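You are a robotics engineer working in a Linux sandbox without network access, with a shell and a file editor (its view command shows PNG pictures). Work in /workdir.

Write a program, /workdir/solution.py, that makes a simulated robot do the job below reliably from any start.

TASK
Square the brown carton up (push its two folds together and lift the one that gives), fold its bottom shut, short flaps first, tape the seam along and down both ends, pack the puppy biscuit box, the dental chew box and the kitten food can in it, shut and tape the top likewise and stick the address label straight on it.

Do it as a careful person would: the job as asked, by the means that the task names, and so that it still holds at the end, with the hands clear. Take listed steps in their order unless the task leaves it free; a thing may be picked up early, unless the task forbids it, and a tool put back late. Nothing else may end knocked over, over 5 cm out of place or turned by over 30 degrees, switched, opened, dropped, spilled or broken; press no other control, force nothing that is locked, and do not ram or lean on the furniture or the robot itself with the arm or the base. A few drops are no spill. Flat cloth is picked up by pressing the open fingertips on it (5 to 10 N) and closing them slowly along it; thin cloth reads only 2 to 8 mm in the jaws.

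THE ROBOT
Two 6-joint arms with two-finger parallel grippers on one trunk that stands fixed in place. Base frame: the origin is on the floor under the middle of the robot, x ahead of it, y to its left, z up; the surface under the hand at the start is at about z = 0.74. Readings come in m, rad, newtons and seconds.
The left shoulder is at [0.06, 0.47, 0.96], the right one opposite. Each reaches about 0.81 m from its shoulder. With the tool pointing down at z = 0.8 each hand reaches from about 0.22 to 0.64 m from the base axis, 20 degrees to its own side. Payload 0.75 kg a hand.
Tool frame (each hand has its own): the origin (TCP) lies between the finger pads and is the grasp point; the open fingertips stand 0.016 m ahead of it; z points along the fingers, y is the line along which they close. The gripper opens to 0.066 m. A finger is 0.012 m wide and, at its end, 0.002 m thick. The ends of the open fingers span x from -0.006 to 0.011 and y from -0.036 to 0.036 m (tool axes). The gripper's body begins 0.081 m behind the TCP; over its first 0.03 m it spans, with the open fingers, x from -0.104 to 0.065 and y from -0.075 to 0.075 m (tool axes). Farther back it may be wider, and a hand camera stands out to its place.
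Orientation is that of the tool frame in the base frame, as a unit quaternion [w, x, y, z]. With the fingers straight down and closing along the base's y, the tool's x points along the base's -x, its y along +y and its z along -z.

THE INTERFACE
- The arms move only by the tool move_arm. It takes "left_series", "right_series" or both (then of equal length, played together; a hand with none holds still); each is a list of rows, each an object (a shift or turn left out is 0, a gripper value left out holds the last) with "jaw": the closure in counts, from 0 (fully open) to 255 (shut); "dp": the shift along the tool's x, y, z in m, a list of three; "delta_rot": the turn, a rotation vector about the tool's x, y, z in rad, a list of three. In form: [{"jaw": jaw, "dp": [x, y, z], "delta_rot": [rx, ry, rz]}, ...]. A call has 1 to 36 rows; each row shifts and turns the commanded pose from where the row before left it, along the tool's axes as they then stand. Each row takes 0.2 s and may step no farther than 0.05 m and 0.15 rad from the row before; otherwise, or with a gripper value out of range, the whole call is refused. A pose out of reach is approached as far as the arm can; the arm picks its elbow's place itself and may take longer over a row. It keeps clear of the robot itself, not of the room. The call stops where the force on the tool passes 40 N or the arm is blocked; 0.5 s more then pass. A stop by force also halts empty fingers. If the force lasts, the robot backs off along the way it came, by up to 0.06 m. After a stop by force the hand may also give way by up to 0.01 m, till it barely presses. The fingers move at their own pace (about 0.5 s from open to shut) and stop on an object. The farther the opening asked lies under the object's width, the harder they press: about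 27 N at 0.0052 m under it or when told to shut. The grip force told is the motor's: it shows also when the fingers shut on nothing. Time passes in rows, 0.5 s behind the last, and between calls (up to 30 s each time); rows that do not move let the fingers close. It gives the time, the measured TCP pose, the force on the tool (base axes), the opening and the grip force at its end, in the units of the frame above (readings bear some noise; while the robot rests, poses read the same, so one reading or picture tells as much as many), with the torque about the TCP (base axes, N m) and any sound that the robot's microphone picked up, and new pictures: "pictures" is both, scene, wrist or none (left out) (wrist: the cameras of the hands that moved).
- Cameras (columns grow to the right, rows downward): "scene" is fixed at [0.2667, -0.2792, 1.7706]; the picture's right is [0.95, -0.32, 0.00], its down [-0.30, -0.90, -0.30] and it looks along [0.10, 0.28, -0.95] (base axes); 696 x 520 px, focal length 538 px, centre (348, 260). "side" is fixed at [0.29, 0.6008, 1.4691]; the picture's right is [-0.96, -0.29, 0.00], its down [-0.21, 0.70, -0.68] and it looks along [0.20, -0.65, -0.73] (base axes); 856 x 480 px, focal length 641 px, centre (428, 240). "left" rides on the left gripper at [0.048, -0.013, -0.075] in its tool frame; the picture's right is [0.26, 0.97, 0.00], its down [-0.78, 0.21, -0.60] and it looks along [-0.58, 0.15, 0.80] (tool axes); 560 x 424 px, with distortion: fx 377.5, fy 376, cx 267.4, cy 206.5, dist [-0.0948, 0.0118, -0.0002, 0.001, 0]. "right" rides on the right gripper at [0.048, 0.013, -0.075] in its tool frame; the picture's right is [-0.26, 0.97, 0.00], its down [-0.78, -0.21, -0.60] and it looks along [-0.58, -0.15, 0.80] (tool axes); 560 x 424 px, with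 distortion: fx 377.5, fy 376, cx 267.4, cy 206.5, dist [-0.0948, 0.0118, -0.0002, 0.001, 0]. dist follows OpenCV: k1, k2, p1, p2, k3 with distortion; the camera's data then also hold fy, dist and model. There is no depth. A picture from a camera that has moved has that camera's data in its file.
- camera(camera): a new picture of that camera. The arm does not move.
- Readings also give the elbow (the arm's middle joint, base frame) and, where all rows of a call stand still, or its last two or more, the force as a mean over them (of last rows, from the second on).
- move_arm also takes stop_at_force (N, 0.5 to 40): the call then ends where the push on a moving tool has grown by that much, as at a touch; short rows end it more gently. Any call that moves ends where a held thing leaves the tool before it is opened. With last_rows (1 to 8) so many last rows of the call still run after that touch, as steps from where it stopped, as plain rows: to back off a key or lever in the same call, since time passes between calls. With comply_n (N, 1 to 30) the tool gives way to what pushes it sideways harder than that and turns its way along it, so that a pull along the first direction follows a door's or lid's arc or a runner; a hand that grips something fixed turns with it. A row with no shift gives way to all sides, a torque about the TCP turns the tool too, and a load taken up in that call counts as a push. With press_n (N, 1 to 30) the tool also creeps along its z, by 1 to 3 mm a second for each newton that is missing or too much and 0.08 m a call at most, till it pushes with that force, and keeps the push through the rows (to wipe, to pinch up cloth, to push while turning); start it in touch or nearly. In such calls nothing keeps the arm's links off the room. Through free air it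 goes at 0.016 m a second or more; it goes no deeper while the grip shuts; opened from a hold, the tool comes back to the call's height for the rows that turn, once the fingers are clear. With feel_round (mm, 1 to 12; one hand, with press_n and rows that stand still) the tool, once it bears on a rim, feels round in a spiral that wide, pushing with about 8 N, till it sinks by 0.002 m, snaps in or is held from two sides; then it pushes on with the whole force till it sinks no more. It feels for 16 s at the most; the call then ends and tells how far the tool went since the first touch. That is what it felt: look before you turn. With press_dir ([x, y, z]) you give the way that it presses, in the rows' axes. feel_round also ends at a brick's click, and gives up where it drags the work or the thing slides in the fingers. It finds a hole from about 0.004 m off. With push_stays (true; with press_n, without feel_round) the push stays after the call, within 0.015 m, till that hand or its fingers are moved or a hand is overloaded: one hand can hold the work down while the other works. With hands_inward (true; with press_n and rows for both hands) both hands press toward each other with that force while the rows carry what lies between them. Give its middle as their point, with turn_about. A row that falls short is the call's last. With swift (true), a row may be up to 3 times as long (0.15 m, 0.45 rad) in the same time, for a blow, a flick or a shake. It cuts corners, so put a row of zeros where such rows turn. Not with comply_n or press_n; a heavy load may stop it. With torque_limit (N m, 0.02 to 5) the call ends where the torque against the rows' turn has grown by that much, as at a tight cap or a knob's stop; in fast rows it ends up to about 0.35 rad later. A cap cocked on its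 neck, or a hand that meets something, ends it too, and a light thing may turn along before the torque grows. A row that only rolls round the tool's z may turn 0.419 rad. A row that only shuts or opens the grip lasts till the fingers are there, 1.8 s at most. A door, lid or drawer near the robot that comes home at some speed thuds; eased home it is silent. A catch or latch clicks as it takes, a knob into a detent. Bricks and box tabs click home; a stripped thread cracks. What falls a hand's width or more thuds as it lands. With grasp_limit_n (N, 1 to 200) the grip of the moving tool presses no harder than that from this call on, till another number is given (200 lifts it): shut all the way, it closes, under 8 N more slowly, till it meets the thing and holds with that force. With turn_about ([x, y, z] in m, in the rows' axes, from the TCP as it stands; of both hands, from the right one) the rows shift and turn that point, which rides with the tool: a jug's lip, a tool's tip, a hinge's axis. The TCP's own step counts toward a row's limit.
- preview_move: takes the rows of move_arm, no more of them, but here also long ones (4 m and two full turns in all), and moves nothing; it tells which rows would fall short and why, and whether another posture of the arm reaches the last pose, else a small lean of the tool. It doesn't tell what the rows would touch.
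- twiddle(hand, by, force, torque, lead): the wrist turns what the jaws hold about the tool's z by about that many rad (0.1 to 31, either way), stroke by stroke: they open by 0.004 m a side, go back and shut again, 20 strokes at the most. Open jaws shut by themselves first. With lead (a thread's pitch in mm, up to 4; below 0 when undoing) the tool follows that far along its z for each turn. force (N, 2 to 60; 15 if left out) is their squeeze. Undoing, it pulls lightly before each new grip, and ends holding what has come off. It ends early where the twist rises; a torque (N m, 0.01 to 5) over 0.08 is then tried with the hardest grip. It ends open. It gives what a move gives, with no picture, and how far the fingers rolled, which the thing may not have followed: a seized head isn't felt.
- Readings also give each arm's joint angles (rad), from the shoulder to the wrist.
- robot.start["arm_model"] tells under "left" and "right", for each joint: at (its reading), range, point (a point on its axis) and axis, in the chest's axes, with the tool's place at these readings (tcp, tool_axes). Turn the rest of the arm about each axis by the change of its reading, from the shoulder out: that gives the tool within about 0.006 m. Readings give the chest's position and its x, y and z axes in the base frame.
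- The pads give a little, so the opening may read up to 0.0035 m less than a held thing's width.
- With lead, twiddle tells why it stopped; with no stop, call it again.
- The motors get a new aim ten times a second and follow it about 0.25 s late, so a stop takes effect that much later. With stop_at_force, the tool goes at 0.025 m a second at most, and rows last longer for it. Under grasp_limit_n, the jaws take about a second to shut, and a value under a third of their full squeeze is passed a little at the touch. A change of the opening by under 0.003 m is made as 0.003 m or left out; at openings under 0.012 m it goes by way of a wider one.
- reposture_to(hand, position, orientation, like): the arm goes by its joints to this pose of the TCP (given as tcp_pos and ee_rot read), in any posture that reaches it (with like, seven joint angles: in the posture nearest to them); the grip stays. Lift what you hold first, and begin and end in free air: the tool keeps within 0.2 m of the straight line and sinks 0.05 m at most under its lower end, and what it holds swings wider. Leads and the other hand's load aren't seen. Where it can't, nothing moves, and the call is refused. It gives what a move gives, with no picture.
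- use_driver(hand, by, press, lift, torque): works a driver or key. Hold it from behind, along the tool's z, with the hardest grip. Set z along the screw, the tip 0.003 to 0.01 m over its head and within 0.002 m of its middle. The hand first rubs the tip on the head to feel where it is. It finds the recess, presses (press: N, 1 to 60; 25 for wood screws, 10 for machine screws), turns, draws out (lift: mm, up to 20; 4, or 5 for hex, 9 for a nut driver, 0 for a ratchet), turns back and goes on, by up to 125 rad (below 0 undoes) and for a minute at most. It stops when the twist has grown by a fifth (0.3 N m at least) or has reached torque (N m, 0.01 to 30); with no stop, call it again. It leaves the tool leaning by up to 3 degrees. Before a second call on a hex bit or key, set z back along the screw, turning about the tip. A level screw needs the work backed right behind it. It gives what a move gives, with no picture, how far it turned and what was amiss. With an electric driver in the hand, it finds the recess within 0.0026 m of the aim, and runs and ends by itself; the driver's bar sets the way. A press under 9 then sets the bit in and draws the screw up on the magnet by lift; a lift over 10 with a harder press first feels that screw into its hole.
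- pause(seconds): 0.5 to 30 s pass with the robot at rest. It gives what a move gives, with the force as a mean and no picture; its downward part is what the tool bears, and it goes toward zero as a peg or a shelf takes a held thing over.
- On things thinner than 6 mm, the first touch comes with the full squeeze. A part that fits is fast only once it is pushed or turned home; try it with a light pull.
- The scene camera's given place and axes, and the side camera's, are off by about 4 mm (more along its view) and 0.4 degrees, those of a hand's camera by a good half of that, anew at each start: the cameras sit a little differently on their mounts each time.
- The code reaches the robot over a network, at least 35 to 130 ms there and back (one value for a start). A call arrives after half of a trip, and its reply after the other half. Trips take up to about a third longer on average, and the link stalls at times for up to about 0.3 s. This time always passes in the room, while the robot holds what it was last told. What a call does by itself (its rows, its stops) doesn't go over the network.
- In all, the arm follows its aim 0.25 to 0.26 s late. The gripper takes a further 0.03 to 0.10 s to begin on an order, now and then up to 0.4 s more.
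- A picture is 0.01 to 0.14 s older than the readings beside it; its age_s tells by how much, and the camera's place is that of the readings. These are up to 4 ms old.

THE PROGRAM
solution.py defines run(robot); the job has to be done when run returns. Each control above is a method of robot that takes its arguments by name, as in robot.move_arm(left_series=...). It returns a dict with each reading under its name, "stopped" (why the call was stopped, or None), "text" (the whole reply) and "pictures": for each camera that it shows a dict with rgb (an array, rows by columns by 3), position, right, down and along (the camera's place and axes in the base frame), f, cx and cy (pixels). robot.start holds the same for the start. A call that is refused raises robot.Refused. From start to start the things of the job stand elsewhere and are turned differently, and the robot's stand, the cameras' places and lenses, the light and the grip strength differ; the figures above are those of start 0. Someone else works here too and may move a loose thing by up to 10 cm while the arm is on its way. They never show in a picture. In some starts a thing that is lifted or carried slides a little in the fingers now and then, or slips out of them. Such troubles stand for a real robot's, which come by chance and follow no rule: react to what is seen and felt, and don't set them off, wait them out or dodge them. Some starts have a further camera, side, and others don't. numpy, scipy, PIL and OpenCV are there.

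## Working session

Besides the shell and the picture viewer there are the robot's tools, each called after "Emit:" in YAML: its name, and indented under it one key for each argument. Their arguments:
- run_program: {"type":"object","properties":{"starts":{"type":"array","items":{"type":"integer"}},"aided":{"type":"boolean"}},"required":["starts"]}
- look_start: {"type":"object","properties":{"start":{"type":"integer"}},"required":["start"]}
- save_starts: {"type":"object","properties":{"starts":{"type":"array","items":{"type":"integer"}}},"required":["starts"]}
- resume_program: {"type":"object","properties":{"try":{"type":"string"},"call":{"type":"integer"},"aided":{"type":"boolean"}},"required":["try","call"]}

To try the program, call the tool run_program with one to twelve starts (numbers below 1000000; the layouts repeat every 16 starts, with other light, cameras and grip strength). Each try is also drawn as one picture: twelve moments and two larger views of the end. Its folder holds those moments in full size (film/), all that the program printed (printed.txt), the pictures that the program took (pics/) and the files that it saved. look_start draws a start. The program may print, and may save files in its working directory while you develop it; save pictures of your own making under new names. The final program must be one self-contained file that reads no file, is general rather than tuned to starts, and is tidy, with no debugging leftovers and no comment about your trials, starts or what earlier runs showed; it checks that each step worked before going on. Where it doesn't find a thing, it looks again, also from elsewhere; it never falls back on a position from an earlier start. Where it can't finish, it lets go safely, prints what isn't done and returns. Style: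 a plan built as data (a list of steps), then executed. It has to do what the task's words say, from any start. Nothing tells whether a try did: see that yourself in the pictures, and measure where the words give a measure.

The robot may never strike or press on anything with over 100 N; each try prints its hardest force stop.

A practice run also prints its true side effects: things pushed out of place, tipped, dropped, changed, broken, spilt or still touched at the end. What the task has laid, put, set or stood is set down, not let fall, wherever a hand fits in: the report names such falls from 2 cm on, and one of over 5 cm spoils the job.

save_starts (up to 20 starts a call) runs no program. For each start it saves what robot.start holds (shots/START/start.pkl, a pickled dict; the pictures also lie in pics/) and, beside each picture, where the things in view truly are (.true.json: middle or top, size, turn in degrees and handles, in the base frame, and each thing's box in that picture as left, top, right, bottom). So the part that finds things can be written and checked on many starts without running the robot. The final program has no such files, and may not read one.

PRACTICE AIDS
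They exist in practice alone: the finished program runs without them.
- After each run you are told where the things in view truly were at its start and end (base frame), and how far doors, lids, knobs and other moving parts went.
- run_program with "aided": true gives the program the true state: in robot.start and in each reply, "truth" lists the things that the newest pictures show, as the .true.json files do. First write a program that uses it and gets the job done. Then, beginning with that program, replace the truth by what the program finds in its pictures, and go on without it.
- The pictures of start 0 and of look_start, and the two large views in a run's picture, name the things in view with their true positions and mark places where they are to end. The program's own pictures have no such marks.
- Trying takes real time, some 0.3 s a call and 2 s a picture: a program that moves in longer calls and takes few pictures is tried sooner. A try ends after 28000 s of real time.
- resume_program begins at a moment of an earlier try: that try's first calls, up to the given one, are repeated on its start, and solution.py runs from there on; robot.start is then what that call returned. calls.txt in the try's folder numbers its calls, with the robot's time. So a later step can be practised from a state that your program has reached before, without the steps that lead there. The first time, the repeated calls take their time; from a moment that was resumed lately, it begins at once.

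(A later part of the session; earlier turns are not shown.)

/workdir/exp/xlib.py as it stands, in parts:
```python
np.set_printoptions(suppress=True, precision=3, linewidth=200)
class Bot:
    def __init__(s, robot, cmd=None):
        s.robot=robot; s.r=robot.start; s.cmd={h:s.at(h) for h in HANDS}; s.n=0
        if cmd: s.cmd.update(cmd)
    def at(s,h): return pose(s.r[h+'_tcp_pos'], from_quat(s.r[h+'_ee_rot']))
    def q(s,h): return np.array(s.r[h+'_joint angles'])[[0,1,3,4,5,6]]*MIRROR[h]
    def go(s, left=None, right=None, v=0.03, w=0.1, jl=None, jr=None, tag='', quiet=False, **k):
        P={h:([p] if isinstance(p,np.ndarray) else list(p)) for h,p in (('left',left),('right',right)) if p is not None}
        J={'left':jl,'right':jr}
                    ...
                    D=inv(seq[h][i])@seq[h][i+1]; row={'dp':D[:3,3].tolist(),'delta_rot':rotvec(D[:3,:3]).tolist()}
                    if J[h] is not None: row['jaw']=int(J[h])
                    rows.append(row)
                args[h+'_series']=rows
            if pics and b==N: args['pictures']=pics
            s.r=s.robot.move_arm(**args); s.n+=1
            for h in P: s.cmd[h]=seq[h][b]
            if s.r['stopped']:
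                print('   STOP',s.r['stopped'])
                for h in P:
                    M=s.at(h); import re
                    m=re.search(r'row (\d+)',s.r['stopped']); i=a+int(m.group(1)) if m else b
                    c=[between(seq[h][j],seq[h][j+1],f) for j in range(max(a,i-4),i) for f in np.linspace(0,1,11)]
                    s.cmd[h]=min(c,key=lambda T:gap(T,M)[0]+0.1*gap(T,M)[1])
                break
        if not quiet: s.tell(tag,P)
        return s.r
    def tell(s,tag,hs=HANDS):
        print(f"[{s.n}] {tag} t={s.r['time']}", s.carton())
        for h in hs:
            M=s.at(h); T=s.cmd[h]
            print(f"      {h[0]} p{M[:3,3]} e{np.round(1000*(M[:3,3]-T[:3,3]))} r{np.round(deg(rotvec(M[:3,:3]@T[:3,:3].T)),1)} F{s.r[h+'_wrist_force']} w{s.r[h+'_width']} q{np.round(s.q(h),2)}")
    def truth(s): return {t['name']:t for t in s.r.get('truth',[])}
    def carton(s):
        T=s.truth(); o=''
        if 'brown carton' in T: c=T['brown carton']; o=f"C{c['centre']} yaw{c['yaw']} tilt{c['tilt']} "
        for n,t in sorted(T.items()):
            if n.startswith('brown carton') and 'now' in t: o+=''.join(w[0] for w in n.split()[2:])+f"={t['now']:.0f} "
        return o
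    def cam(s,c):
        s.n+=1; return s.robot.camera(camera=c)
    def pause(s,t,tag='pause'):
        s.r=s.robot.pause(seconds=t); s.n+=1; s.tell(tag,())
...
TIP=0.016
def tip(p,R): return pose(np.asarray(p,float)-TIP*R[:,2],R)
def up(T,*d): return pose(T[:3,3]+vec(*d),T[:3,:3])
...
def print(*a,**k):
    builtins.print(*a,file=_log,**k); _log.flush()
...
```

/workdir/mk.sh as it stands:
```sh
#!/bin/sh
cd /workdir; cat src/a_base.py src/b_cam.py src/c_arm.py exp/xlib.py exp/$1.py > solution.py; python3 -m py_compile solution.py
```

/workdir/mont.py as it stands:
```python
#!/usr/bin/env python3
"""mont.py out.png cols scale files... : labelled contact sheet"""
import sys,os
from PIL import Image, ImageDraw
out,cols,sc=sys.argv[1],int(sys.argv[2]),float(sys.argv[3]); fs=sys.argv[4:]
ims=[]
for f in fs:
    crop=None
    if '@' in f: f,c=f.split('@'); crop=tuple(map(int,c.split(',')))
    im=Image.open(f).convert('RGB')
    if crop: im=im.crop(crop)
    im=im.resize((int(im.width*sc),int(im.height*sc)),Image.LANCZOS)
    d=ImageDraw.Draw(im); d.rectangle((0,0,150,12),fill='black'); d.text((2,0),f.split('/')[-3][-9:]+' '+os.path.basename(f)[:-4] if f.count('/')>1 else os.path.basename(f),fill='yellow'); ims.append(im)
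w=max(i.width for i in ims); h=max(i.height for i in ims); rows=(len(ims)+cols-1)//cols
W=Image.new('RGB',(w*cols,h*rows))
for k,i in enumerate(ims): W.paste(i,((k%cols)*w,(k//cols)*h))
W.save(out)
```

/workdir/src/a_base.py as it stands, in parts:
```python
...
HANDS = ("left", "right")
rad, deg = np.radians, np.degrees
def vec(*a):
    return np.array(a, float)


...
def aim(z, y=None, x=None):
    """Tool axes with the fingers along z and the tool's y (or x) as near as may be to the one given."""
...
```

```bash
cd /workdir; R=runs/004_start0; sed -n '9,$p' $R/log.txt | cut -c1-200 | grep -v '^\[' ; ls $R/pics | grep png | tr '\n' ' '; P=$R/pics; ./mont.py v/m.png 3 1 $(ls $P/0*.png | grep -v 000_ | grep -v scene)
```

```text
      l p[0.325 0.079 1.003] e[-1. -2.  5.] r[ 0.1 -0.3 -0.6] F[0.1, 0.0, 1.0] w0.066 q[-0.55  0.48  1.65 -1.37  1.53  1.09]
      r p[ 0.328 -0.146  0.946] e[-3.  4. -4.] r[-0.5  0.5 -0.1] F[2.8, 4.0, -0.5] w0.066 q[0.88 0.26 1.61 0.   1.28 0.88]
      r p[ 0.329 -0.148  0.947] e[-1.  2. -3.] r[-0.   0.3  0.6] F[1.9, 2.3, 0.0] w0.066 q[0.87 0.26 1.61 0.   1.27 2.43]
      r p[ 0.33  -0.148  0.946] e[ 0.  2. -4.] r[-0.   0.2  0.3] F[2.4, 3.5, 0.3] w0.0 q[0.87 0.26 1.62 0.   1.27 2.44]
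      r p[ 0.329 -0.15   0.946] e[-1.  0. -4.] r[-0.5  0.5 -0.5] F[-0.1, 1.2, -1.1] w0.0655 q[0.87 0.26 1.62 0.   1.28 0.88]
      r p[ 0.407 -0.535  0.886] e[-5.  3. -3.] r[ 1.4  0.5 -0.2] F[-2.5, 0.9, -0.2] w0.0655 q[-0.2   0.15  1.99  0.02  1.02 -0.3 ]
      r p[ 0.414 -0.534  0.764] e[3. 4. 1.] r[ 1.3 -0.4 -0.5] F[0.2, -0.3, 0.9] w0.0655 q[-0.19  0.44  2.07  0.04  0.63 -0.3 ]
      r p[ 0.415 -0.534  0.763] e[3. 4. 0.] r[ 1.2 -0.5 -0.3] F[0.7, -0.9, 4.8] w0.0221 q[-0.19  0.44  2.07  0.04  0.63 -0.3 ]
      l p[0.326 0.079 1.001] e[-0. -1.  2.] r[ 0.   0.  -0.2] F[-0.2, 0.1, 0.9] w0.066 q[-0.55  0.48  1.66 -1.37  1.53  1.09]
      r p[ 0.415 -0.534  0.763] e[3. 4. 0.] r[ 1.2 -0.5 -0.3] F[0.5, -0.5, 6.7] w0.0221 q[-0.19  0.44  2.07  0.04  0.63 -0.3 ]
      r p[ 0.404 -0.531  0.829] e[ -8.   7. -14.] r[1.6 1.8 0.5] F[0.3, 0.4, -5.7] w0.0218 q[-0.19  0.27  2.05  0.03  0.86 -0.3 ]
      l p[0.326 0.079 1.001] e[ 0. -1.  2.] r[ 0.1  0.1 -0.3] F[-0.8, -0.5, 0.4] w0.066 q[-0.55  0.48  1.66 -1.37  1.53  1.09]
      r p[ 0.404 -0.531  0.83 ] e[ -8.   7. -13.] r[1.5 1.7 0.4] F[1.8, 0.8, -4.8] w0.0216 q[-0.19  0.27  2.05  0.03  0.86 -0.3 ]
{'name': 'red tape gun', 'centre': [0.465, -0.511, 0.814], 'size': [0.307, 0.125, 0.058], 'yaw': 3.0, 'tilt': 18, 'foot_top_z': [0.737, 0.891], 'handles': [[0.377, -0.533, 0.843]]}
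      r p[ 0.296 -0.254  0.948] e[-4. -4. -2.] r[-0.1  0.5 -0.3] F[-2.2, -1.9, -5.1] w0.0221 q[ 0.74 -0.05  2.02  0.    1.18 -0.39]
{'name': 'red tape gun', 'centre': [0.302, -0.201, 0.899], 'size': [0.307, 0.125, 0.058], 'yaw': 60.0, 'tilt': 51, 'foot_top_z': [0.757, 1.041], 'handles': [[0.289, -0.26, 0.973]]}
000_left.png 000_right.png 000_scene.png 000_side.png 004_left.png 006_left.png 008_left.png 012_right.png 015_right.png 018_right.png 018_scene.png 020_side.png 021_right.png 021_scene.png 022_left.png 
```

View /workdir/v/m.png

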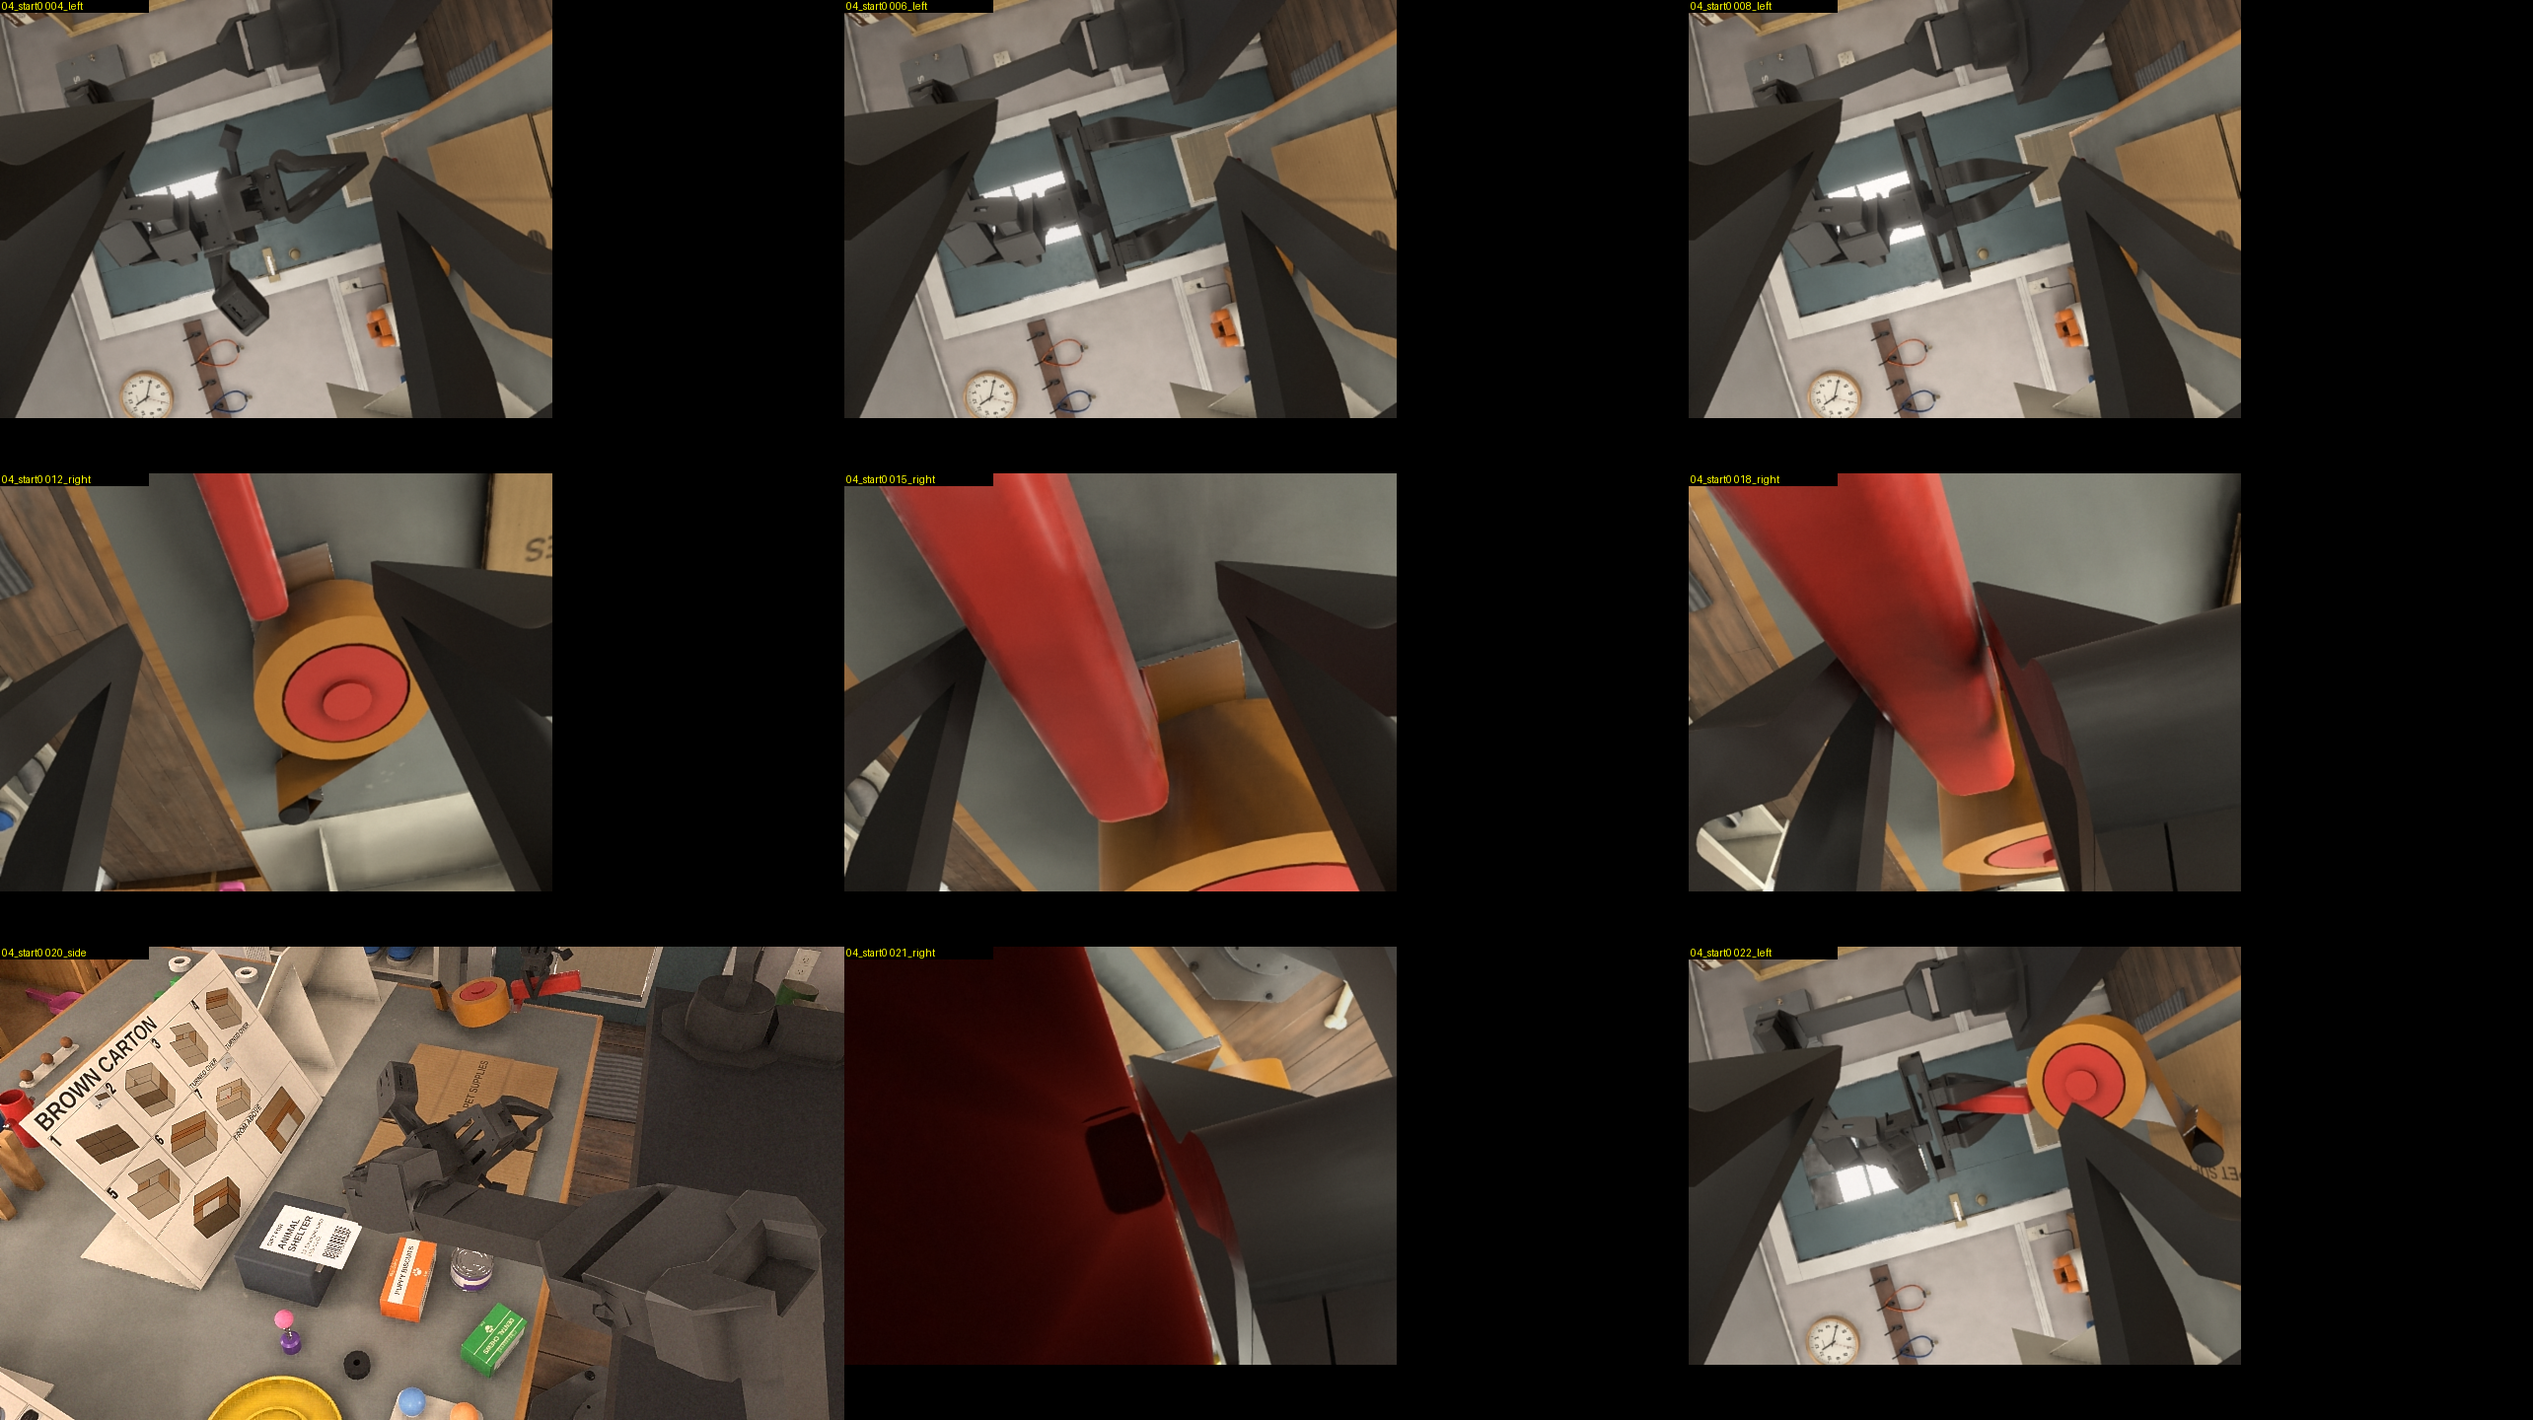

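```bash
cd /workdir; cat > exp/e4.py <<'EOF'
def tl(a,s): return aim([0,s*math.sin(rad(a)),-math.cos(rad(a))],y=Y)
def run(robot):
    b=Bot(robot)
    RL=tl(25,-1); RR=tl(3,1)
    b.go(left=tip([0.46,0.025,0.83],RL),right=tip([0.46,-0.42,0.83],RR),jl=255,jr=255,tag='above')
    b.go(left=tip([0.46,0.025,0.75],RL),right=tip([0.46,-0.42,0.75],RR),v=0.02,tag='low')
    for h in HANDS:
        b.go(**{h:up(b.cmd[h],0,0,-0.04)},v=0.004,stop_at_force=5,tag='touch '+h)
    b.go(left=up(b.cmd['left'],0,-0.022,0.001),right=up(b.cmd['right'],0,0.022,0.001),v=0.004,tag='push')
    b.go(left=up(b.cmd['left'],0,-0.006,0),right=up(b.cmd['right'],0,0.006,0),v=0.004,tag='push')
    p0=b.cmd['right'][:3,3]+TIP*RR[:,2]; pl=b.cmd['left'][:3,3]+TIP*RL[:,2]
    for a in (5,10,20,30,45,60,75,90,105):
        t=rad(a); p=p0+vec(0,0.17*(1-math.cos(t)),0.17*math.sin(t)-min(a,30)/30*0.012)
        b.go(right=tip(p,tl(3+a*0.6,1)),left=tip(pl,tl(25+min(a,60)*0.3,-1)),v=0.006,tag=f'a={a}',**({'pictures':'scene'} if a in(30,60,90,105) else {}))
    b.cam('side')
    b.go(right=up(b.cmd['right'],0,-0.12,0.02),v=0.01,tag='release',pictures='scene')
    b.pause(3); b.pause(10)
    b.cam('side')
EOF
./mk.sh e4
```

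```text
(no output)
```

Emit:
run_program:
  starts: [0]
  aided: true

```text
start 0: the program ran to its end; ended at 47 s after 20 calls; force stops 0; side effects: wj label is still touched; picture: runs/005_start0/film.png
truly, at the start (base frame, m): brown carton middle [0.46, -0.113, 0.742], turned -90.0 degrees; puppy biscuit box middle [0.445, 0.137, 0.759], turned -86.0 degrees; brown carton inside top [0.415, -0.113, 0.828], turned -90.0 degrees; dental chew box middle [0.316, 0.192, 0.756], turned 68.0 degrees; kitten food can middle [0.369, 0.095, 0.759], turned -88.0 degrees; address label middle [0.575, 0.147, 0.815], turned -90.0 degrees; brown carton left bottom flap middle [0.37, -0.077, 0.749], turned to 0.0 degrees (shut 90.0, open 0.0); brown carton front bottom flap middle [0.366, -0.113, 0.742], turned to 0.0 degrees (shut 90.0, open 0.0); brown carton left wall middle [0.46, -0.077, 0.749], turned to 2.0 degrees (shut 90.0, open 0.0); orange ball middle [0.327, 0.301, 0.762], turned -90.0 degrees; brown carton back bottom flap middle [0.366, -0.282, 0.752], turned to 0.0 degrees (shut 90.0, open 0.0); blue ball middle [0.389, 0.301, 0.762], turned -90.0 degrees; brown carton back wall middle [0.46, -0.282, 0.752], turned to 178.0 degrees (shut 90.0, open 0.0); brown carton left top flap middle [0.55, -0.077, 0.749], turned to 0.0 degrees (shut 90.0, open 0.0); brown carton front top flap middle [0.554, -0.113, 0.742], turned to 0.0 degrees (shut 90.0, open 0.0); thumb nut middle [0.47, 0.27, 0.747], turned -90.0 degrees
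truly, at the end (base frame, m): brown carton middle [0.496, -0.045, 0.742], turned -90.0 degrees; puppy biscuit box middle [0.449, 0.138, 0.759], turned -85.0 degrees; brown carton inside top [0.451, -0.045, 0.828], turned -90.0 degrees; dental chew box middle [0.316, 0.192, 0.756], turned 68.0 degrees; kitten food can middle [0.37, 0.102, 0.759], turned -83.0 degrees; address label middle [0.575, 0.147, 0.815], turned -90.0 degrees; brown carton left wall middle [0.496, -0.01, 0.749], turned to 2.0 degrees (shut 90.0, open 0.0); brown carton left top flap middle [0.586, -0.009, 0.748], turned to 0.3 degrees (shut 90.0, open 0.0); brown carton left bottom flap middle [0.406, -0.01, 0.748], turned to 0.3 degrees (shut 90.0, open 0.0); brown carton front top flap middle [0.59, -0.044, 0.742], turned to -0.0 degrees (shut 90.0, open 0.0); brown carton front bottom flap middle [0.402, -0.045, 0.742], turned to 0.0 degrees (shut 90.0, open 0.0); label feeder middle [0.601, 0.147, 0.777], turned -90.0 degrees; brown carton right wall middle [0.497, -0.25, 0.745], turned to 2.0 degrees (shut 90.0, open 0.0); red tape gun middle [0.474, -0.515, 0.769], turned 5.0 degrees; brown carton back wall middle [0.497, -0.215, 0.752], turned to 178.0 degrees (shut 90.0, open 0.0); brown carton back bottom flap middle [0.403, -0.215, 0.751], turned to 0.4 degrees (shut 90.0, open 0.0)
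truly, parts that move: brown carton left bottom flap turns from 90 (shut) to 0 (open) degrees: 0 at the start, 0 to 0.3 on the way, 0.3 at the end; brown carton front bottom flap turns from 90 (shut) to 0 (open) degrees: 0 at the start, 0 to 0 on the way, 0 at the end; brown carton left wall turns from 90 (shut) to 0 (open) degrees: 2 at the start, 2 to 2 on the way, 2 at the end; brown carton back bottom flap turns from 90 (shut) to 0 (open) degrees: 0 at the start, 0 to 0.4 on the way, 0.4 at the end; brown carton back wall turns from 90 (shut) to 0 (open) degrees: 178 at the start, 178 to 178 on the way, 178 at the end; brown carton left top flap turns from 90 (shut) to 0 (open) degrees: 0 at the start, 0 to 0.3 on the way, 0.3 at the end; brown carton front top flap turns from 90 (shut) to 0 (open) degrees: 0 at the start, 0 to 0 on the way, -0 at the end; brown carton back top flap turns from 90 (shut) to 0 (open) degrees: 0 at the start, 0 to 0.4 on the way, 0.4 at the end
```

```bash
cd /workdir; cat > last.sh <<'EOF'
#!/bin/sh
ls -d /workdir/runs/* | sort | tail -1
EOF
chmod +x last.sh; R=$(./last.sh); sed 's/ q\[.*//; s/ w0.0$//' $R/log.txt | cut -c1-150 | tail -n +7; ./mont.py v/m.png 3 0.6 $(ls $R/pics/0*.png | grep -v 000_ )
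```

```text
   STOP stopped in row 6 (left hand): the force on the tool changed by as much as was asked; the commanded pose now lies on the row's line, as far alo
[3] touch left t=6.5 C[0.46, -0.113, 0.742] yaw-90.0 tilt0 bbf=0 btf=0 bw=178 fbf=0 ftf=0 lbf=0 ltf=0 lw=2 
      l p[0.459 0.03  0.752] e[-1. -2. -0.] r[-0.1  0.3 -0.1] F[1.0, 0.0, 0.9]
   STOP stopped in row 6 (right hand): the force on the tool changed by as much as was asked; the commanded pose now lies on the row's line, as far al
[4] touch right t=8.4 C[0.46, -0.113, 0.742] yaw-90.0 tilt0 bbf=0 btf=0 bw=178 fbf=0 ftf=0 lbf=0 ltf=0 lw=2 
      r p[ 0.461 -0.416  0.755] e[ 1.  5. -0.] r[ 0.8 -0.4 -0.8] F[0.4, 0.0, 2.1]
[5] push t=10.2 C[0.462, -0.108, 0.742] yaw-91.0 tilt0 bbf=0 btf=0 bw=178 fbf=0 ftf=0 lbf=0 ltf=0 lw=2 
      l p[0.466 0.014 0.759] e[6. 5. 6.] r[ 0.  -0.   0.5] F[-4.5, 5.9, 3.5]
      r p[ 0.46  -0.404  0.756] e[-0. -6. -0.] r[ 0.4  0.1 -1.3] F[-2.9, -3.6, -0.8]
[6] push t=11.2 C[0.463, -0.101, 0.742] yaw-90.0 tilt0 bbf=0 btf=0 bw=178 fbf=0 ftf=0 lbf=0 ltf=0 lw=2 
      l p[0.466 0.008 0.759] e[6. 4. 7.] r[-0.2 -0.3  0.4] F[-4.3, 5.7, 4.0]
      r p[ 0.461 -0.397  0.758] e[ 1. -4.  1.] r[ 0.6 -0.2 -1.2] F[-2.5, -4.2, 1.6]
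[7] a=5 t=12.5 C[0.463, -0.098, 0.743] yaw-91.0 tilt1 bbf=0 btf=0 bw=178 fbf=0 ftf=0 lbf=0 ltf=0 lw=2 
      l p[0.466 0.003 0.759] e[ 6. -1.  7.] r[-0.2 -0.2  0.5] F[1.5, -0.1, 3.3]
      r p[ 0.459 -0.394  0.762] e[-1. -1. -7.] r[ 0.4  0.7 -0.7] F[0.8, -2.3, -2.9]
[8] a=10 t=13.8 C[0.464, -0.098, 0.747] yaw-91.0 tilt2 bbf=0 btf=0 bw=178 fbf=0 ftf=0 lbf=0 ltf=0 lw=2 
      l p[0.466 0.003 0.759] e[ 6. -1.  7.] r[-0.4 -0.3  0.6] F[1.7, 1.5, 5.5]
      r p[ 0.461 -0.393  0.776] e[ 1. -1. -6.] r[ 0.4  0.2 -1.1] F[2.5, -2.6, -2.9]
[9] a=20 t=15.4 C[0.464, -0.098, 0.754] yaw-90.0 tilt6 bbf=0 btf=0 bw=178 fbf=0 ftf=0 lbf=0 ltf=0 lw=2 
      l p[0.466 0.005 0.76 ] e[ 6. -1.  8.] r[-0.6 -0.   0.4] F[1.2, 2.9, 8.7]
      r p[ 0.462 -0.391  0.8  ] e[ 2. -5. -7.] r[-0.1  0.2 -1.4] F[2.8, -4.0, -3.1]
[10] a=30 t=17.1 C[0.465, -0.097, 0.761] yaw-90.0 tilt9 bbf=0 btf=0 bw=178 fbf=0 ftf=0 lbf=0 ltf=0 lw=2 
      l p[0.467 0.006 0.76 ] e[ 7. -0.  9.] r[-0.6 -0.2  0.3] F[-0.9, 5.0, 8.9]
      r p[ 0.463 -0.389  0.821] e[  3. -14.  -7.] r[-0.5 -0.2 -1.7] F[1.9, -7.6, -1.5]
[11] a=45 t=19.3 C[0.472, -0.081, 0.77] yaw-92.0 tilt14 bbf=0 btf=0 bw=178 fbf=0 ftf=0 lbf=0 ltf=0 lw=2 
      l p[0.476 0.012 0.765] e[16.  5. 14.] r[-0.8 -0.7  1.4] F[1.3, 6.0, 9.6]
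      r p[ 0.461 -0.368  0.854] e[  1. -18.  -9.] r[-0.6  0.6 -2.2] F[-0.9, -7.3, -1.2]
[12] a=60 t=21.3 C[0.476, -0.06, 0.779] yaw-92.0 tilt18 bbf=0 bw=178 fbf=0 ftf=0 lbf=0 ltf=0 lw=2 rbf=-0 rtf=-0 rw=2 
      l p[0.479 0.011 0.773] e[19.  3. 23.] r[-1.4 -0.7  1.7] F[-2.0, 8.8, 17.5]
      r p[ 0.467 -0.343  0.88 ] e[  7. -26.  -8.] r[-1.   0.  -3.2] F[-0.3, -13.0, 1.5]
[13] a=75 t=23.8 C[0.485, -0.049, 0.785] yaw-91.0 tilt21 bbf=0 bw=178 fbf=-0 ftf=0 lbf=0 ltf=-0 lw=2 rbf=-0 rtf=-0 rw=2 
      l p[0.488 0.019 0.776] e[28. 11. 26.] r[-1.9 -1.   2.4] F[-5.7, 16.2, 19.8]
      r p[ 0.479 -0.327  0.9  ] e[ 19. -50.  -4.] r[-1.9 -1.3 -6.2] F[-1.4, -24.2, 4.5]
   STOP stopped in row 5 (right hand): the arm was blocked (hand on something outside); the commanded pose is now the measured one
[14] a=90 t=25.4 C[0.491, -0.045, 0.786] yaw-90.0 tilt22 bbf=0 bw=178 fbf=-0 ftf=0 lbf=0 ltf=-0 lw=2 rbf=-0 rtf=-0 rw=2 
      l p[0.492 0.024 0.777] e[32. 16. 28.] r[-1.8 -1.1  2.9] F[-3.7, 2.7, 3.5]
      r p[ 0.487 -0.322  0.905] e[ 27. -49.   1.] r[ 0.6 -1.8 -7.7] F[-0.7, -0.8, -1.0]
[15] a=105 t=28.9 C[0.507, -0.031, 0.8] yaw-89.0 tilt29 bbf=0 bw=178 fbf=-0 ftf=0 lbf=0 ltf=-0 lw=2 rbf=-0 rtf=-0 rw=2 
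      l p[0.506 0.034 0.784] e[46. 26. 34.] r[-2.3 -1.3  4.5] F[-1.9, 6.5, 8.5]
      r p[ 0.499 -0.25   0.902] e[ 39. -58.   2.] r[ 0.2 -2.1 -8.6] F[-2.2, -3.5, -0.5]
[17] release t=32.2 C[0.496, -0.045, 0.742] yaw-90.0 tilt0 bbf=0 btf=0 bw=178 fbf=0 ftf=-0 lbf=0 ltf=0 lw=2 
      r p[ 0.482 -0.358  0.918] e[ 22. -46.  -2.] r[ 1.  -1.3 -7.7] F[2.7, -0.1, -1.4]
[18] pause t=35.9 C[0.496, -0.045, 0.742] yaw-90.0 tilt0 bbf=0 btf=0 bw=178 fbf=0 ftf=-0 lbf=0 ltf=0 lw=2 
[19] pause t=46.5 C[0.496, -0.045, 0.742] yaw-90.0 tilt0 bbf=0 btf=0 bw=178 fbf=0 ftf=-0 lbf=0 ltf=0 lw=2 
```

View /workdir/v/m.png

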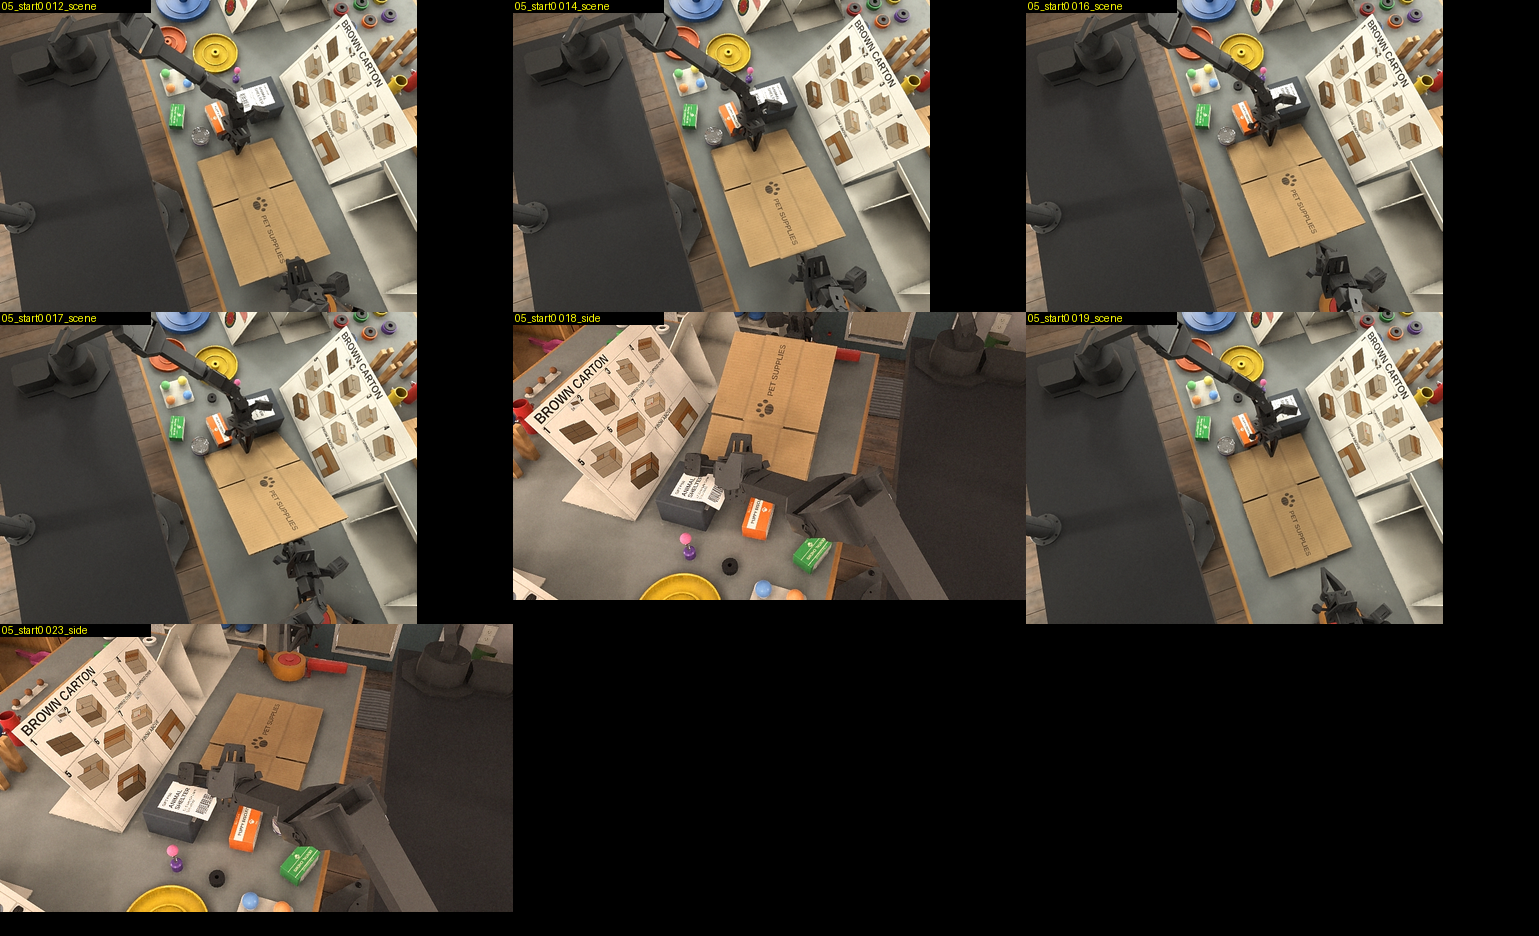

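```bash
cd /workdir; python3 - <<'EOF'
s=open('/workdir/exp/xlib.py').read()
s=s.replace("""        if not quiet: s.tell(tag,P)
""","""        DATA.append(dict(n=s.n,tag=tag,cmd=dict(s.cmd),r={k:v for k,v in s.r.items() if k not in('pictures','text')}))
        pickle.dump(DATA,open('data.pkl','wb'))
        if not quiet: s.tell(tag,P)
""")
s=s.replace("class Bot:","import pickle\nDATA=[]\nclass Bot:")
s=s.replace("print('   STOP',s.r['stopped'])","print('   STOP',s.r['stopped'][:70])")
s=s.replace(""" w{s.r[h+'_width']} q{np.round(s.q(h),2)}")""",""" w{s.r[h+'_width']}")""")
s=s.replace("""            if n.startswith('brown carton') and 'now' in t:""","""            if n.startswith('brown carton') and 'now' in t and ('wall' in n or abs(t['now'])>1.5):""")
open('/workdir/exp/xlib.py','w').write(s)
EOF
cat > exp/e5.py <<'EOF'
def tl(a,s): return aim([0,s*math.sin(rad(a)),-math.cos(rad(a))],x=-s*Y)
def run(robot):
    b=Bot(robot)
    RL=tl(22,-1); RR=tl(0,1)
    b.go(left=tip([0.46,0.03,0.85],RL),right=tip([0.46,-0.42,0.85],RR),jl=60,jr=60,w=0.14,tag='above')
    b.go(left=tip([0.46,0.025,0.75],RL),right=tip([0.46,-0.422,0.75],RR),v=0.02,tag='low')
    for h in HANDS:
        b.go(**{h:up(b.cmd[h],0,0,-0.04)},v=0.004,stop_at_force=5,tag='touch '+h)
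    z={h:b.at(h)[2,3] for h in HANDS}; x={h:b.at(h)[0,3] for h in HANDS}
    for i in range(14):
        T={}
        for h,s in (('left',-1),('right',1)):
            M=b.at(h); dy=s*0.008
            if h=='left': dy=np.clip(0.016-M[1,3],-0.01,0.01)-0.002
            T[h]=up(b.cmd[h],0.8*(x[h]-M[0,3]),dy,0.8*(z[h]-M[2,3]))
        r=b.go(**T,v=0.005,tag='push',**({'pictures':'both'} if i==5 else {}))
        w=b.truth().get('brown carton left wall')
        if r['stopped'] or (w and w['now']>8): break
    b.cam('side'); b.cam('scene')
EOF
./mk.sh e5
```

```text
(no output)
```

Emit:
run_program:
  starts: [0]
  aided: true

```text
start 0: the program ran to its end; ended at 19 s after 15 calls; force stops 0; side effects: wj carton left is still touched; picture: runs/006_start0/film.png
truly, at the start (base frame, m): brown carton middle [0.46, -0.113, 0.742], turned -90.0 degrees; puppy biscuit box middle [0.445, 0.137, 0.759], turned -86.0 degrees; brown carton inside top [0.415, -0.113, 0.828], turned -90.0 degrees; dental chew box middle [0.316, 0.192, 0.756], turned 68.0 degrees; kitten food can middle [0.369, 0.095, 0.759], turned -88.0 degrees; address label middle [0.575, 0.147, 0.815], turned -90.0 degrees; brown carton left bottom flap middle [0.37, -0.077, 0.749], turned to 0.0 degrees (shut 90.0, open 0.0); brown carton front bottom flap middle [0.366, -0.113, 0.742], turned to 0.0 degrees (shut 90.0, open 0.0); brown carton left wall middle [0.46, -0.077, 0.749], turned to 2.0 degrees (shut 90.0, open 0.0); orange ball middle [0.327, 0.301, 0.762], turned -90.0 degrees; brown carton back bottom flap middle [0.366, -0.282, 0.752], turned to 0.0 degrees (shut 90.0, open 0.0); blue ball middle [0.389, 0.301, 0.762], turned -90.0 degrees; brown carton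 back wall middle [0.46, -0.282, 0.752], turned to 178.0 degrees (shut 90.0, open 0.0); brown carton left top flap middle [0.55, -0.077, 0.749], turned to 0.0 degrees (shut 90.0, open 0.0); brown carton front top flap middle [0.554, -0.113, 0.742], turned to 0.0 degrees (shut 90.0, open 0.0); thumb nut middle [0.47, 0.27, 0.747], turned -90.0 degrees
truly, at the end (base frame, m): brown carton middle [0.465, -0.106, 0.742], turned -90.0 degrees; puppy biscuit box middle [0.445, 0.137, 0.759], turned -86.0 degrees; brown carton inside top [0.42, -0.106, 0.828], turned -90.0 degrees; dental chew box middle [0.316, 0.192, 0.756], turned 68.0 degrees; kitten food can middle [0.369, 0.095, 0.759], turned -88.0 degrees; address label middle [0.575, 0.147, 0.815], turned -90.0 degrees; brown carton left wall middle [0.465, -0.071, 0.749], turned to 2.0 degrees (shut 90.0, open 0.0); brown carton right wall middle [0.464, -0.312, 0.745], turned to 2.0 degrees (shut 90.0, open 0.0); red tape gun middle [0.474, -0.515, 0.769], turned 5.0 degrees; brown carton left top flap middle [0.555, -0.072, 0.749], turned to 0.0 degrees (shut 90.0, open 0.0); brown carton back wall middle [0.464, -0.276, 0.752], turned to 178.0 degrees (shut 90.0, open 0.0); brown carton right top flap middle [0.554, -0.312, 0.745], turned to -0.0 degrees (shut 90.0, open 0.0); brown carton left bottom flap middle [0.375, -0.071, 0.749], turned to 0.0 degrees (shut 90.0, open 0.0); brown carton right bottom flap middle [0.374, -0.311, 0.745], turned to -0.0 degrees (shut 90.0, open 0.0); brown carton front top flap middle [0.559, -0.107, 0.742], turned to 0.0 degrees (shut 90.0, open 0.0); brown carton back top flap middle [0.558, -0.277, 0.752], turned to 0.0 degrees (shut 90.0, open 0.0)
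truly, parts that move: brown carton left bottom flap turns from 90 (shut) to 0 (open) degrees: 0 at the start, 0 to 0 on the way, 0 at the end; brown carton front bottom flap turns from 90 (shut) to 0 (open) degrees: 0 at the start, 0 to 0 on the way, 0 at the end; brown carton left wall turns from 90 (shut) to 0 (open) degrees: 2 at the start, 2 to 2 on the way, 2 at the end; brown carton back bottom flap turns from 90 (shut) to 0 (open) degrees: 0 at the start, 0 to 0 on the way, 0 at the end; brown carton back wall turns from 90 (shut) to 0 (open) degrees: 178 at the start, 178 to 178 on the way, 178 at the end; brown carton left top flap turns from 90 (shut) to 0 (open) degrees: 0 at the start, 0 to 0 on the way, 0 at the end; brown carton front top flap turns from 90 (shut) to 0 (open) degrees: 0 at the start, 0 to 0 on the way, 0 at the end; brown carton back top flap turns from 90 (shut) to 0 (open) degrees: 0 at the start, 0 to 0 on the way, 0 at the end
```

```bash
cd /workdir; R=$(./last.sh); cat $R/log.txt | cut -c1-150 | tail -n +7; ./mont.py v/m.png 3 0.6 $(ls $R/pics/0*.png | grep -v 000_ )
```

```text
   STOP stopped in row 5 (left hand): the force on the tool changed by as much
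[3] touch left t=6.6 C[0.46, -0.113, 0.742] yaw-90.0 tilt0 bw=178 lw=2 
      l p[0.462 0.032 0.757] e[ 2.  1. -0.] r[0.1 0.3 0.4] F[1.3, 0.2, 0.5] w0.0502
   STOP stopped in row 6 (right hand): the force on the tool changed by as muc
[4] touch right t=8.4 C[0.46, -0.113, 0.742] yaw-90.0 tilt0 bw=178 lw=2 
      r p[ 0.462 -0.416  0.756] e[ 2.  6. -0.] r[ 1.  -0.2 -0.4] F[-0.1, -0.4, 2.7] w0.0499
[5] push t=9.7 C[0.46, -0.112, 0.742] yaw-90.0 tilt0 bw=178 lw=2 
      l p[0.463 0.023 0.761] e[3. 4. 5.] r[-0.1  0.1  0.3] F[-3.8, 4.6, 2.2] w0.0499
      r p[ 0.461 -0.41   0.756] e[1. 4. 0.] r[ 1.1 -0.1 -0.4] F[-1.9, -1.0, 0.1] w0.0499
[6] push t=10.9 C[0.462, -0.109, 0.742] yaw-90.0 tilt0 bw=178 lw=2 
      l p[0.464 0.017 0.757] e[6. 7. 3.] r[0.1 0.3 0.4] F[-4.2, 6.9, 3.7] w0.0502
      r p[ 0.462 -0.406  0.757] e[2. 0. 1.] r[ 0.8 -0.2 -0.5] F[-4.0, -3.4, 1.9] w0.0502
[7] push t=11.9 C[0.463, -0.109, 0.742] yaw-90.0 tilt0 bw=178 lw=2 
      l p[0.465 0.017 0.757] e[ 9. 10.  3.] r[0.1 0.3 0.6] F[-4.9, 9.2, 4.2] w0.0504
      r p[ 0.463 -0.406  0.757] e[ 2. -9.  2.] r[ 0.5  0.  -1.1] F[-3.5, -6.0, 1.5] w0.0499
[8] push t=12.9 C[0.463, -0.108, 0.742] yaw-90.0 tilt0 bw=178 lw=2 
      l p[0.465 0.017 0.757] e[12. 13.  3.] r[0.2 0.2 0.9] F[-2.7, 8.5, 5.6] w0.0504
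      r p[ 0.464 -0.407  0.757] e[  4. -17.   3.] r[ 0.2 -0.1 -1.6] F[-4.6, -10.3, 7.2] w0.0504
[9] push t=14.0 C[0.463, -0.108, 0.742] yaw-90.0 tilt0 bw=178 lw=2 
      l p[0.465 0.017 0.756] e[16. 16.  3.] r[0.5 0.2 1.3] F[-0.3, 7.3, 8.7] w0.0504
      r p[ 0.464 -0.407  0.757] e[  5. -25.   4.] r[-0.2  0.  -1.9] F[-5.5, -13.8, 7.3] w0.0504
[10] push t=15.0 C[0.463, -0.108, 0.742] yaw-90.0 tilt0 bw=178 lw=2 rw=2 
      l p[0.466 0.017 0.757] e[20. 19.  3.] r[0.7 0.3 1.4] F[0.0, 8.7, 9.7] w0.0504
      r p[ 0.464 -0.407  0.757] e[  7. -33.   4.] r[-0.4 -0.1 -2.4] F[-5.5, -16.5, 7.8] w0.0502
[11] push t=16.1 C[0.464, -0.108, 0.742] yaw-90.0 tilt0 bw=178 lw=2 rw=2 
      l p[0.466 0.018 0.756] e[24. 23.  2.] r[1.  0.2 1.8] F[1.1, 10.9, 9.8] w0.0504
      r p[ 0.465 -0.407  0.757] e[  9. -41.   5.] r[-0.6 -0.2 -2.8] F[-5.2, -19.6, 10.0] w0.0502
[12] push t=17.1 C[0.464, -0.107, 0.742] yaw-90.0 tilt0 bw=178 lw=2 rw=2 
      l p[0.467 0.019 0.757] e[29. 28.  2.] r[ 1.2 -0.   2.1] F[1.2, 11.9, 10.5] w0.0504
      r p[ 0.466 -0.406  0.757] e[ 12. -48.   6.] r[-1.1 -0.2 -3.2] F[-5.7, -23.7, 12.1] w0.0502
   STOP stopped in row 2 (right hand): the arm was blocked (hand on something 
[13] push t=18.4 C[0.465, -0.106, 0.742] yaw-90.0 tilt0 bw=178 lw=2 rw=2 
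      l p[0.467 0.02  0.757] e[29. 29.  3.] r[1.2 0.3 2.7] F[-2.0, 1.7, 1.8] w0.0502
      r p[ 0.465 -0.406  0.757] e[ 12. -48.   7.] r[-1.3 -0.3 -3.7] F[-0.7, -0.2, 0.9] w0.0499
```

View /workdir/v/m.png

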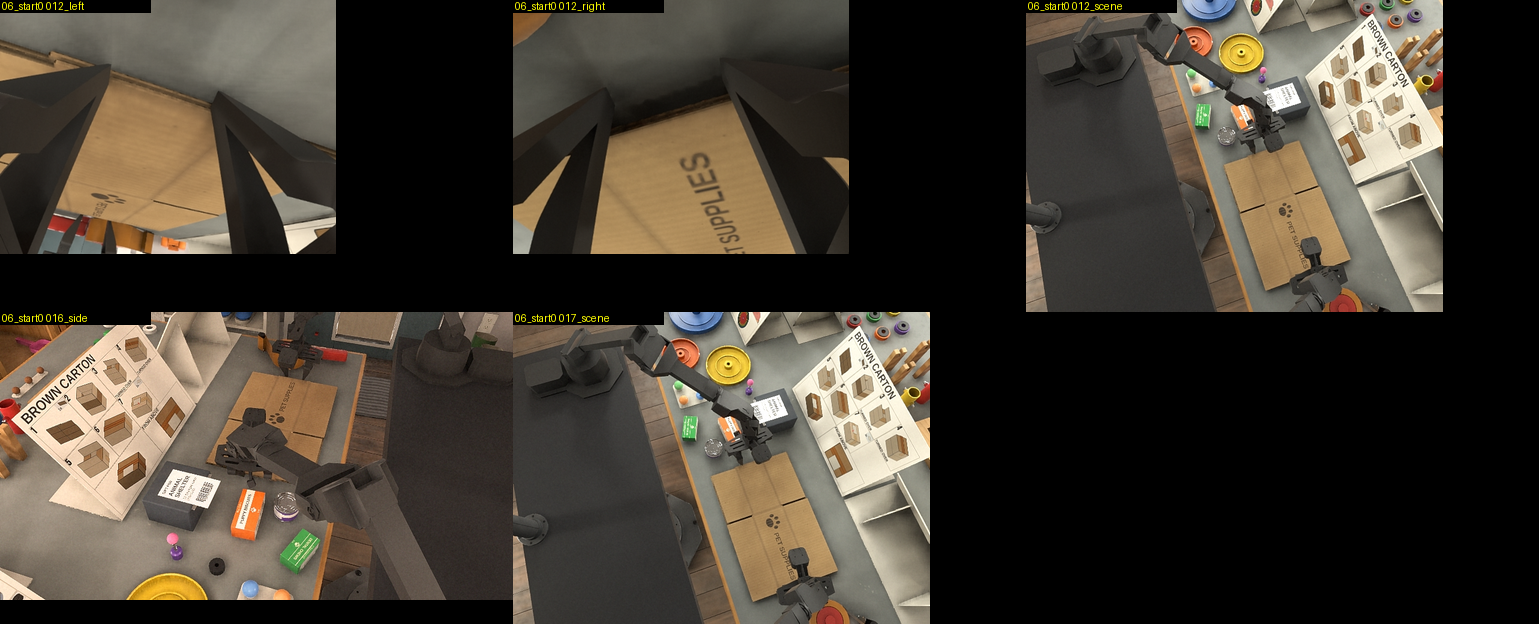

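```bash
cd /workdir; cat > exp/e6.py <<'EOF'
def tl(a,s): return aim([0,s*math.sin(rad(a)),-math.cos(rad(a))],x=-s*Y)
def run(robot):
    b=Bot(robot)
    RL=tl(26,-1); RR=tl(0,1)
    b.go(left=tip([0.46,0.03,0.85],RL),right=tip([0.46,-0.42,0.85],RR),jl=60,jr=60,w=0.14,tag='above',quiet=True)
    b.go(left=tip([0.46,0.025,0.75],RL),right=tip([0.46,-0.422,0.75],RR),v=0.02,tag='low',quiet=True)
    for h in HANDS:
        b.go(**{h:up(b.cmd[h],0,0,-0.04)},v=0.004,stop_at_force=5,tag='touch '+h)
    z={h:b.at(h)[2,3] for h in HANDS}; x={h:b.at(h)[0,3] for h in HANDS}
    z['right']+=0.002
    for i in range(16):
        T={}
        if i>=5: z['right']+=0.005
        for h,s in (('left',-1),('right',1)):
            M=b.at(h); lag=b.cmd[h][1,3]-M[1,3]
            dy=min(0.012,0.042-lag)
            if h=='left': dy=np.clip(0.016-M[1,3],-0.01,0.01)-0.002
            T[h]=up(b.cmd[h],0.8*(x[h]-M[0,3]),dy,0.8*(z[h]-M[2,3]))
        r=b.go(**T,v=0.005,tag='push')
        w=b.truth().get('brown carton left wall')
        if r['stopped'] or (w and w['now']>12): break
    b.cam('side'); b.cam('left'); b.cam('right')
EOF
./mk.sh e6
```

```text
(no output)
```

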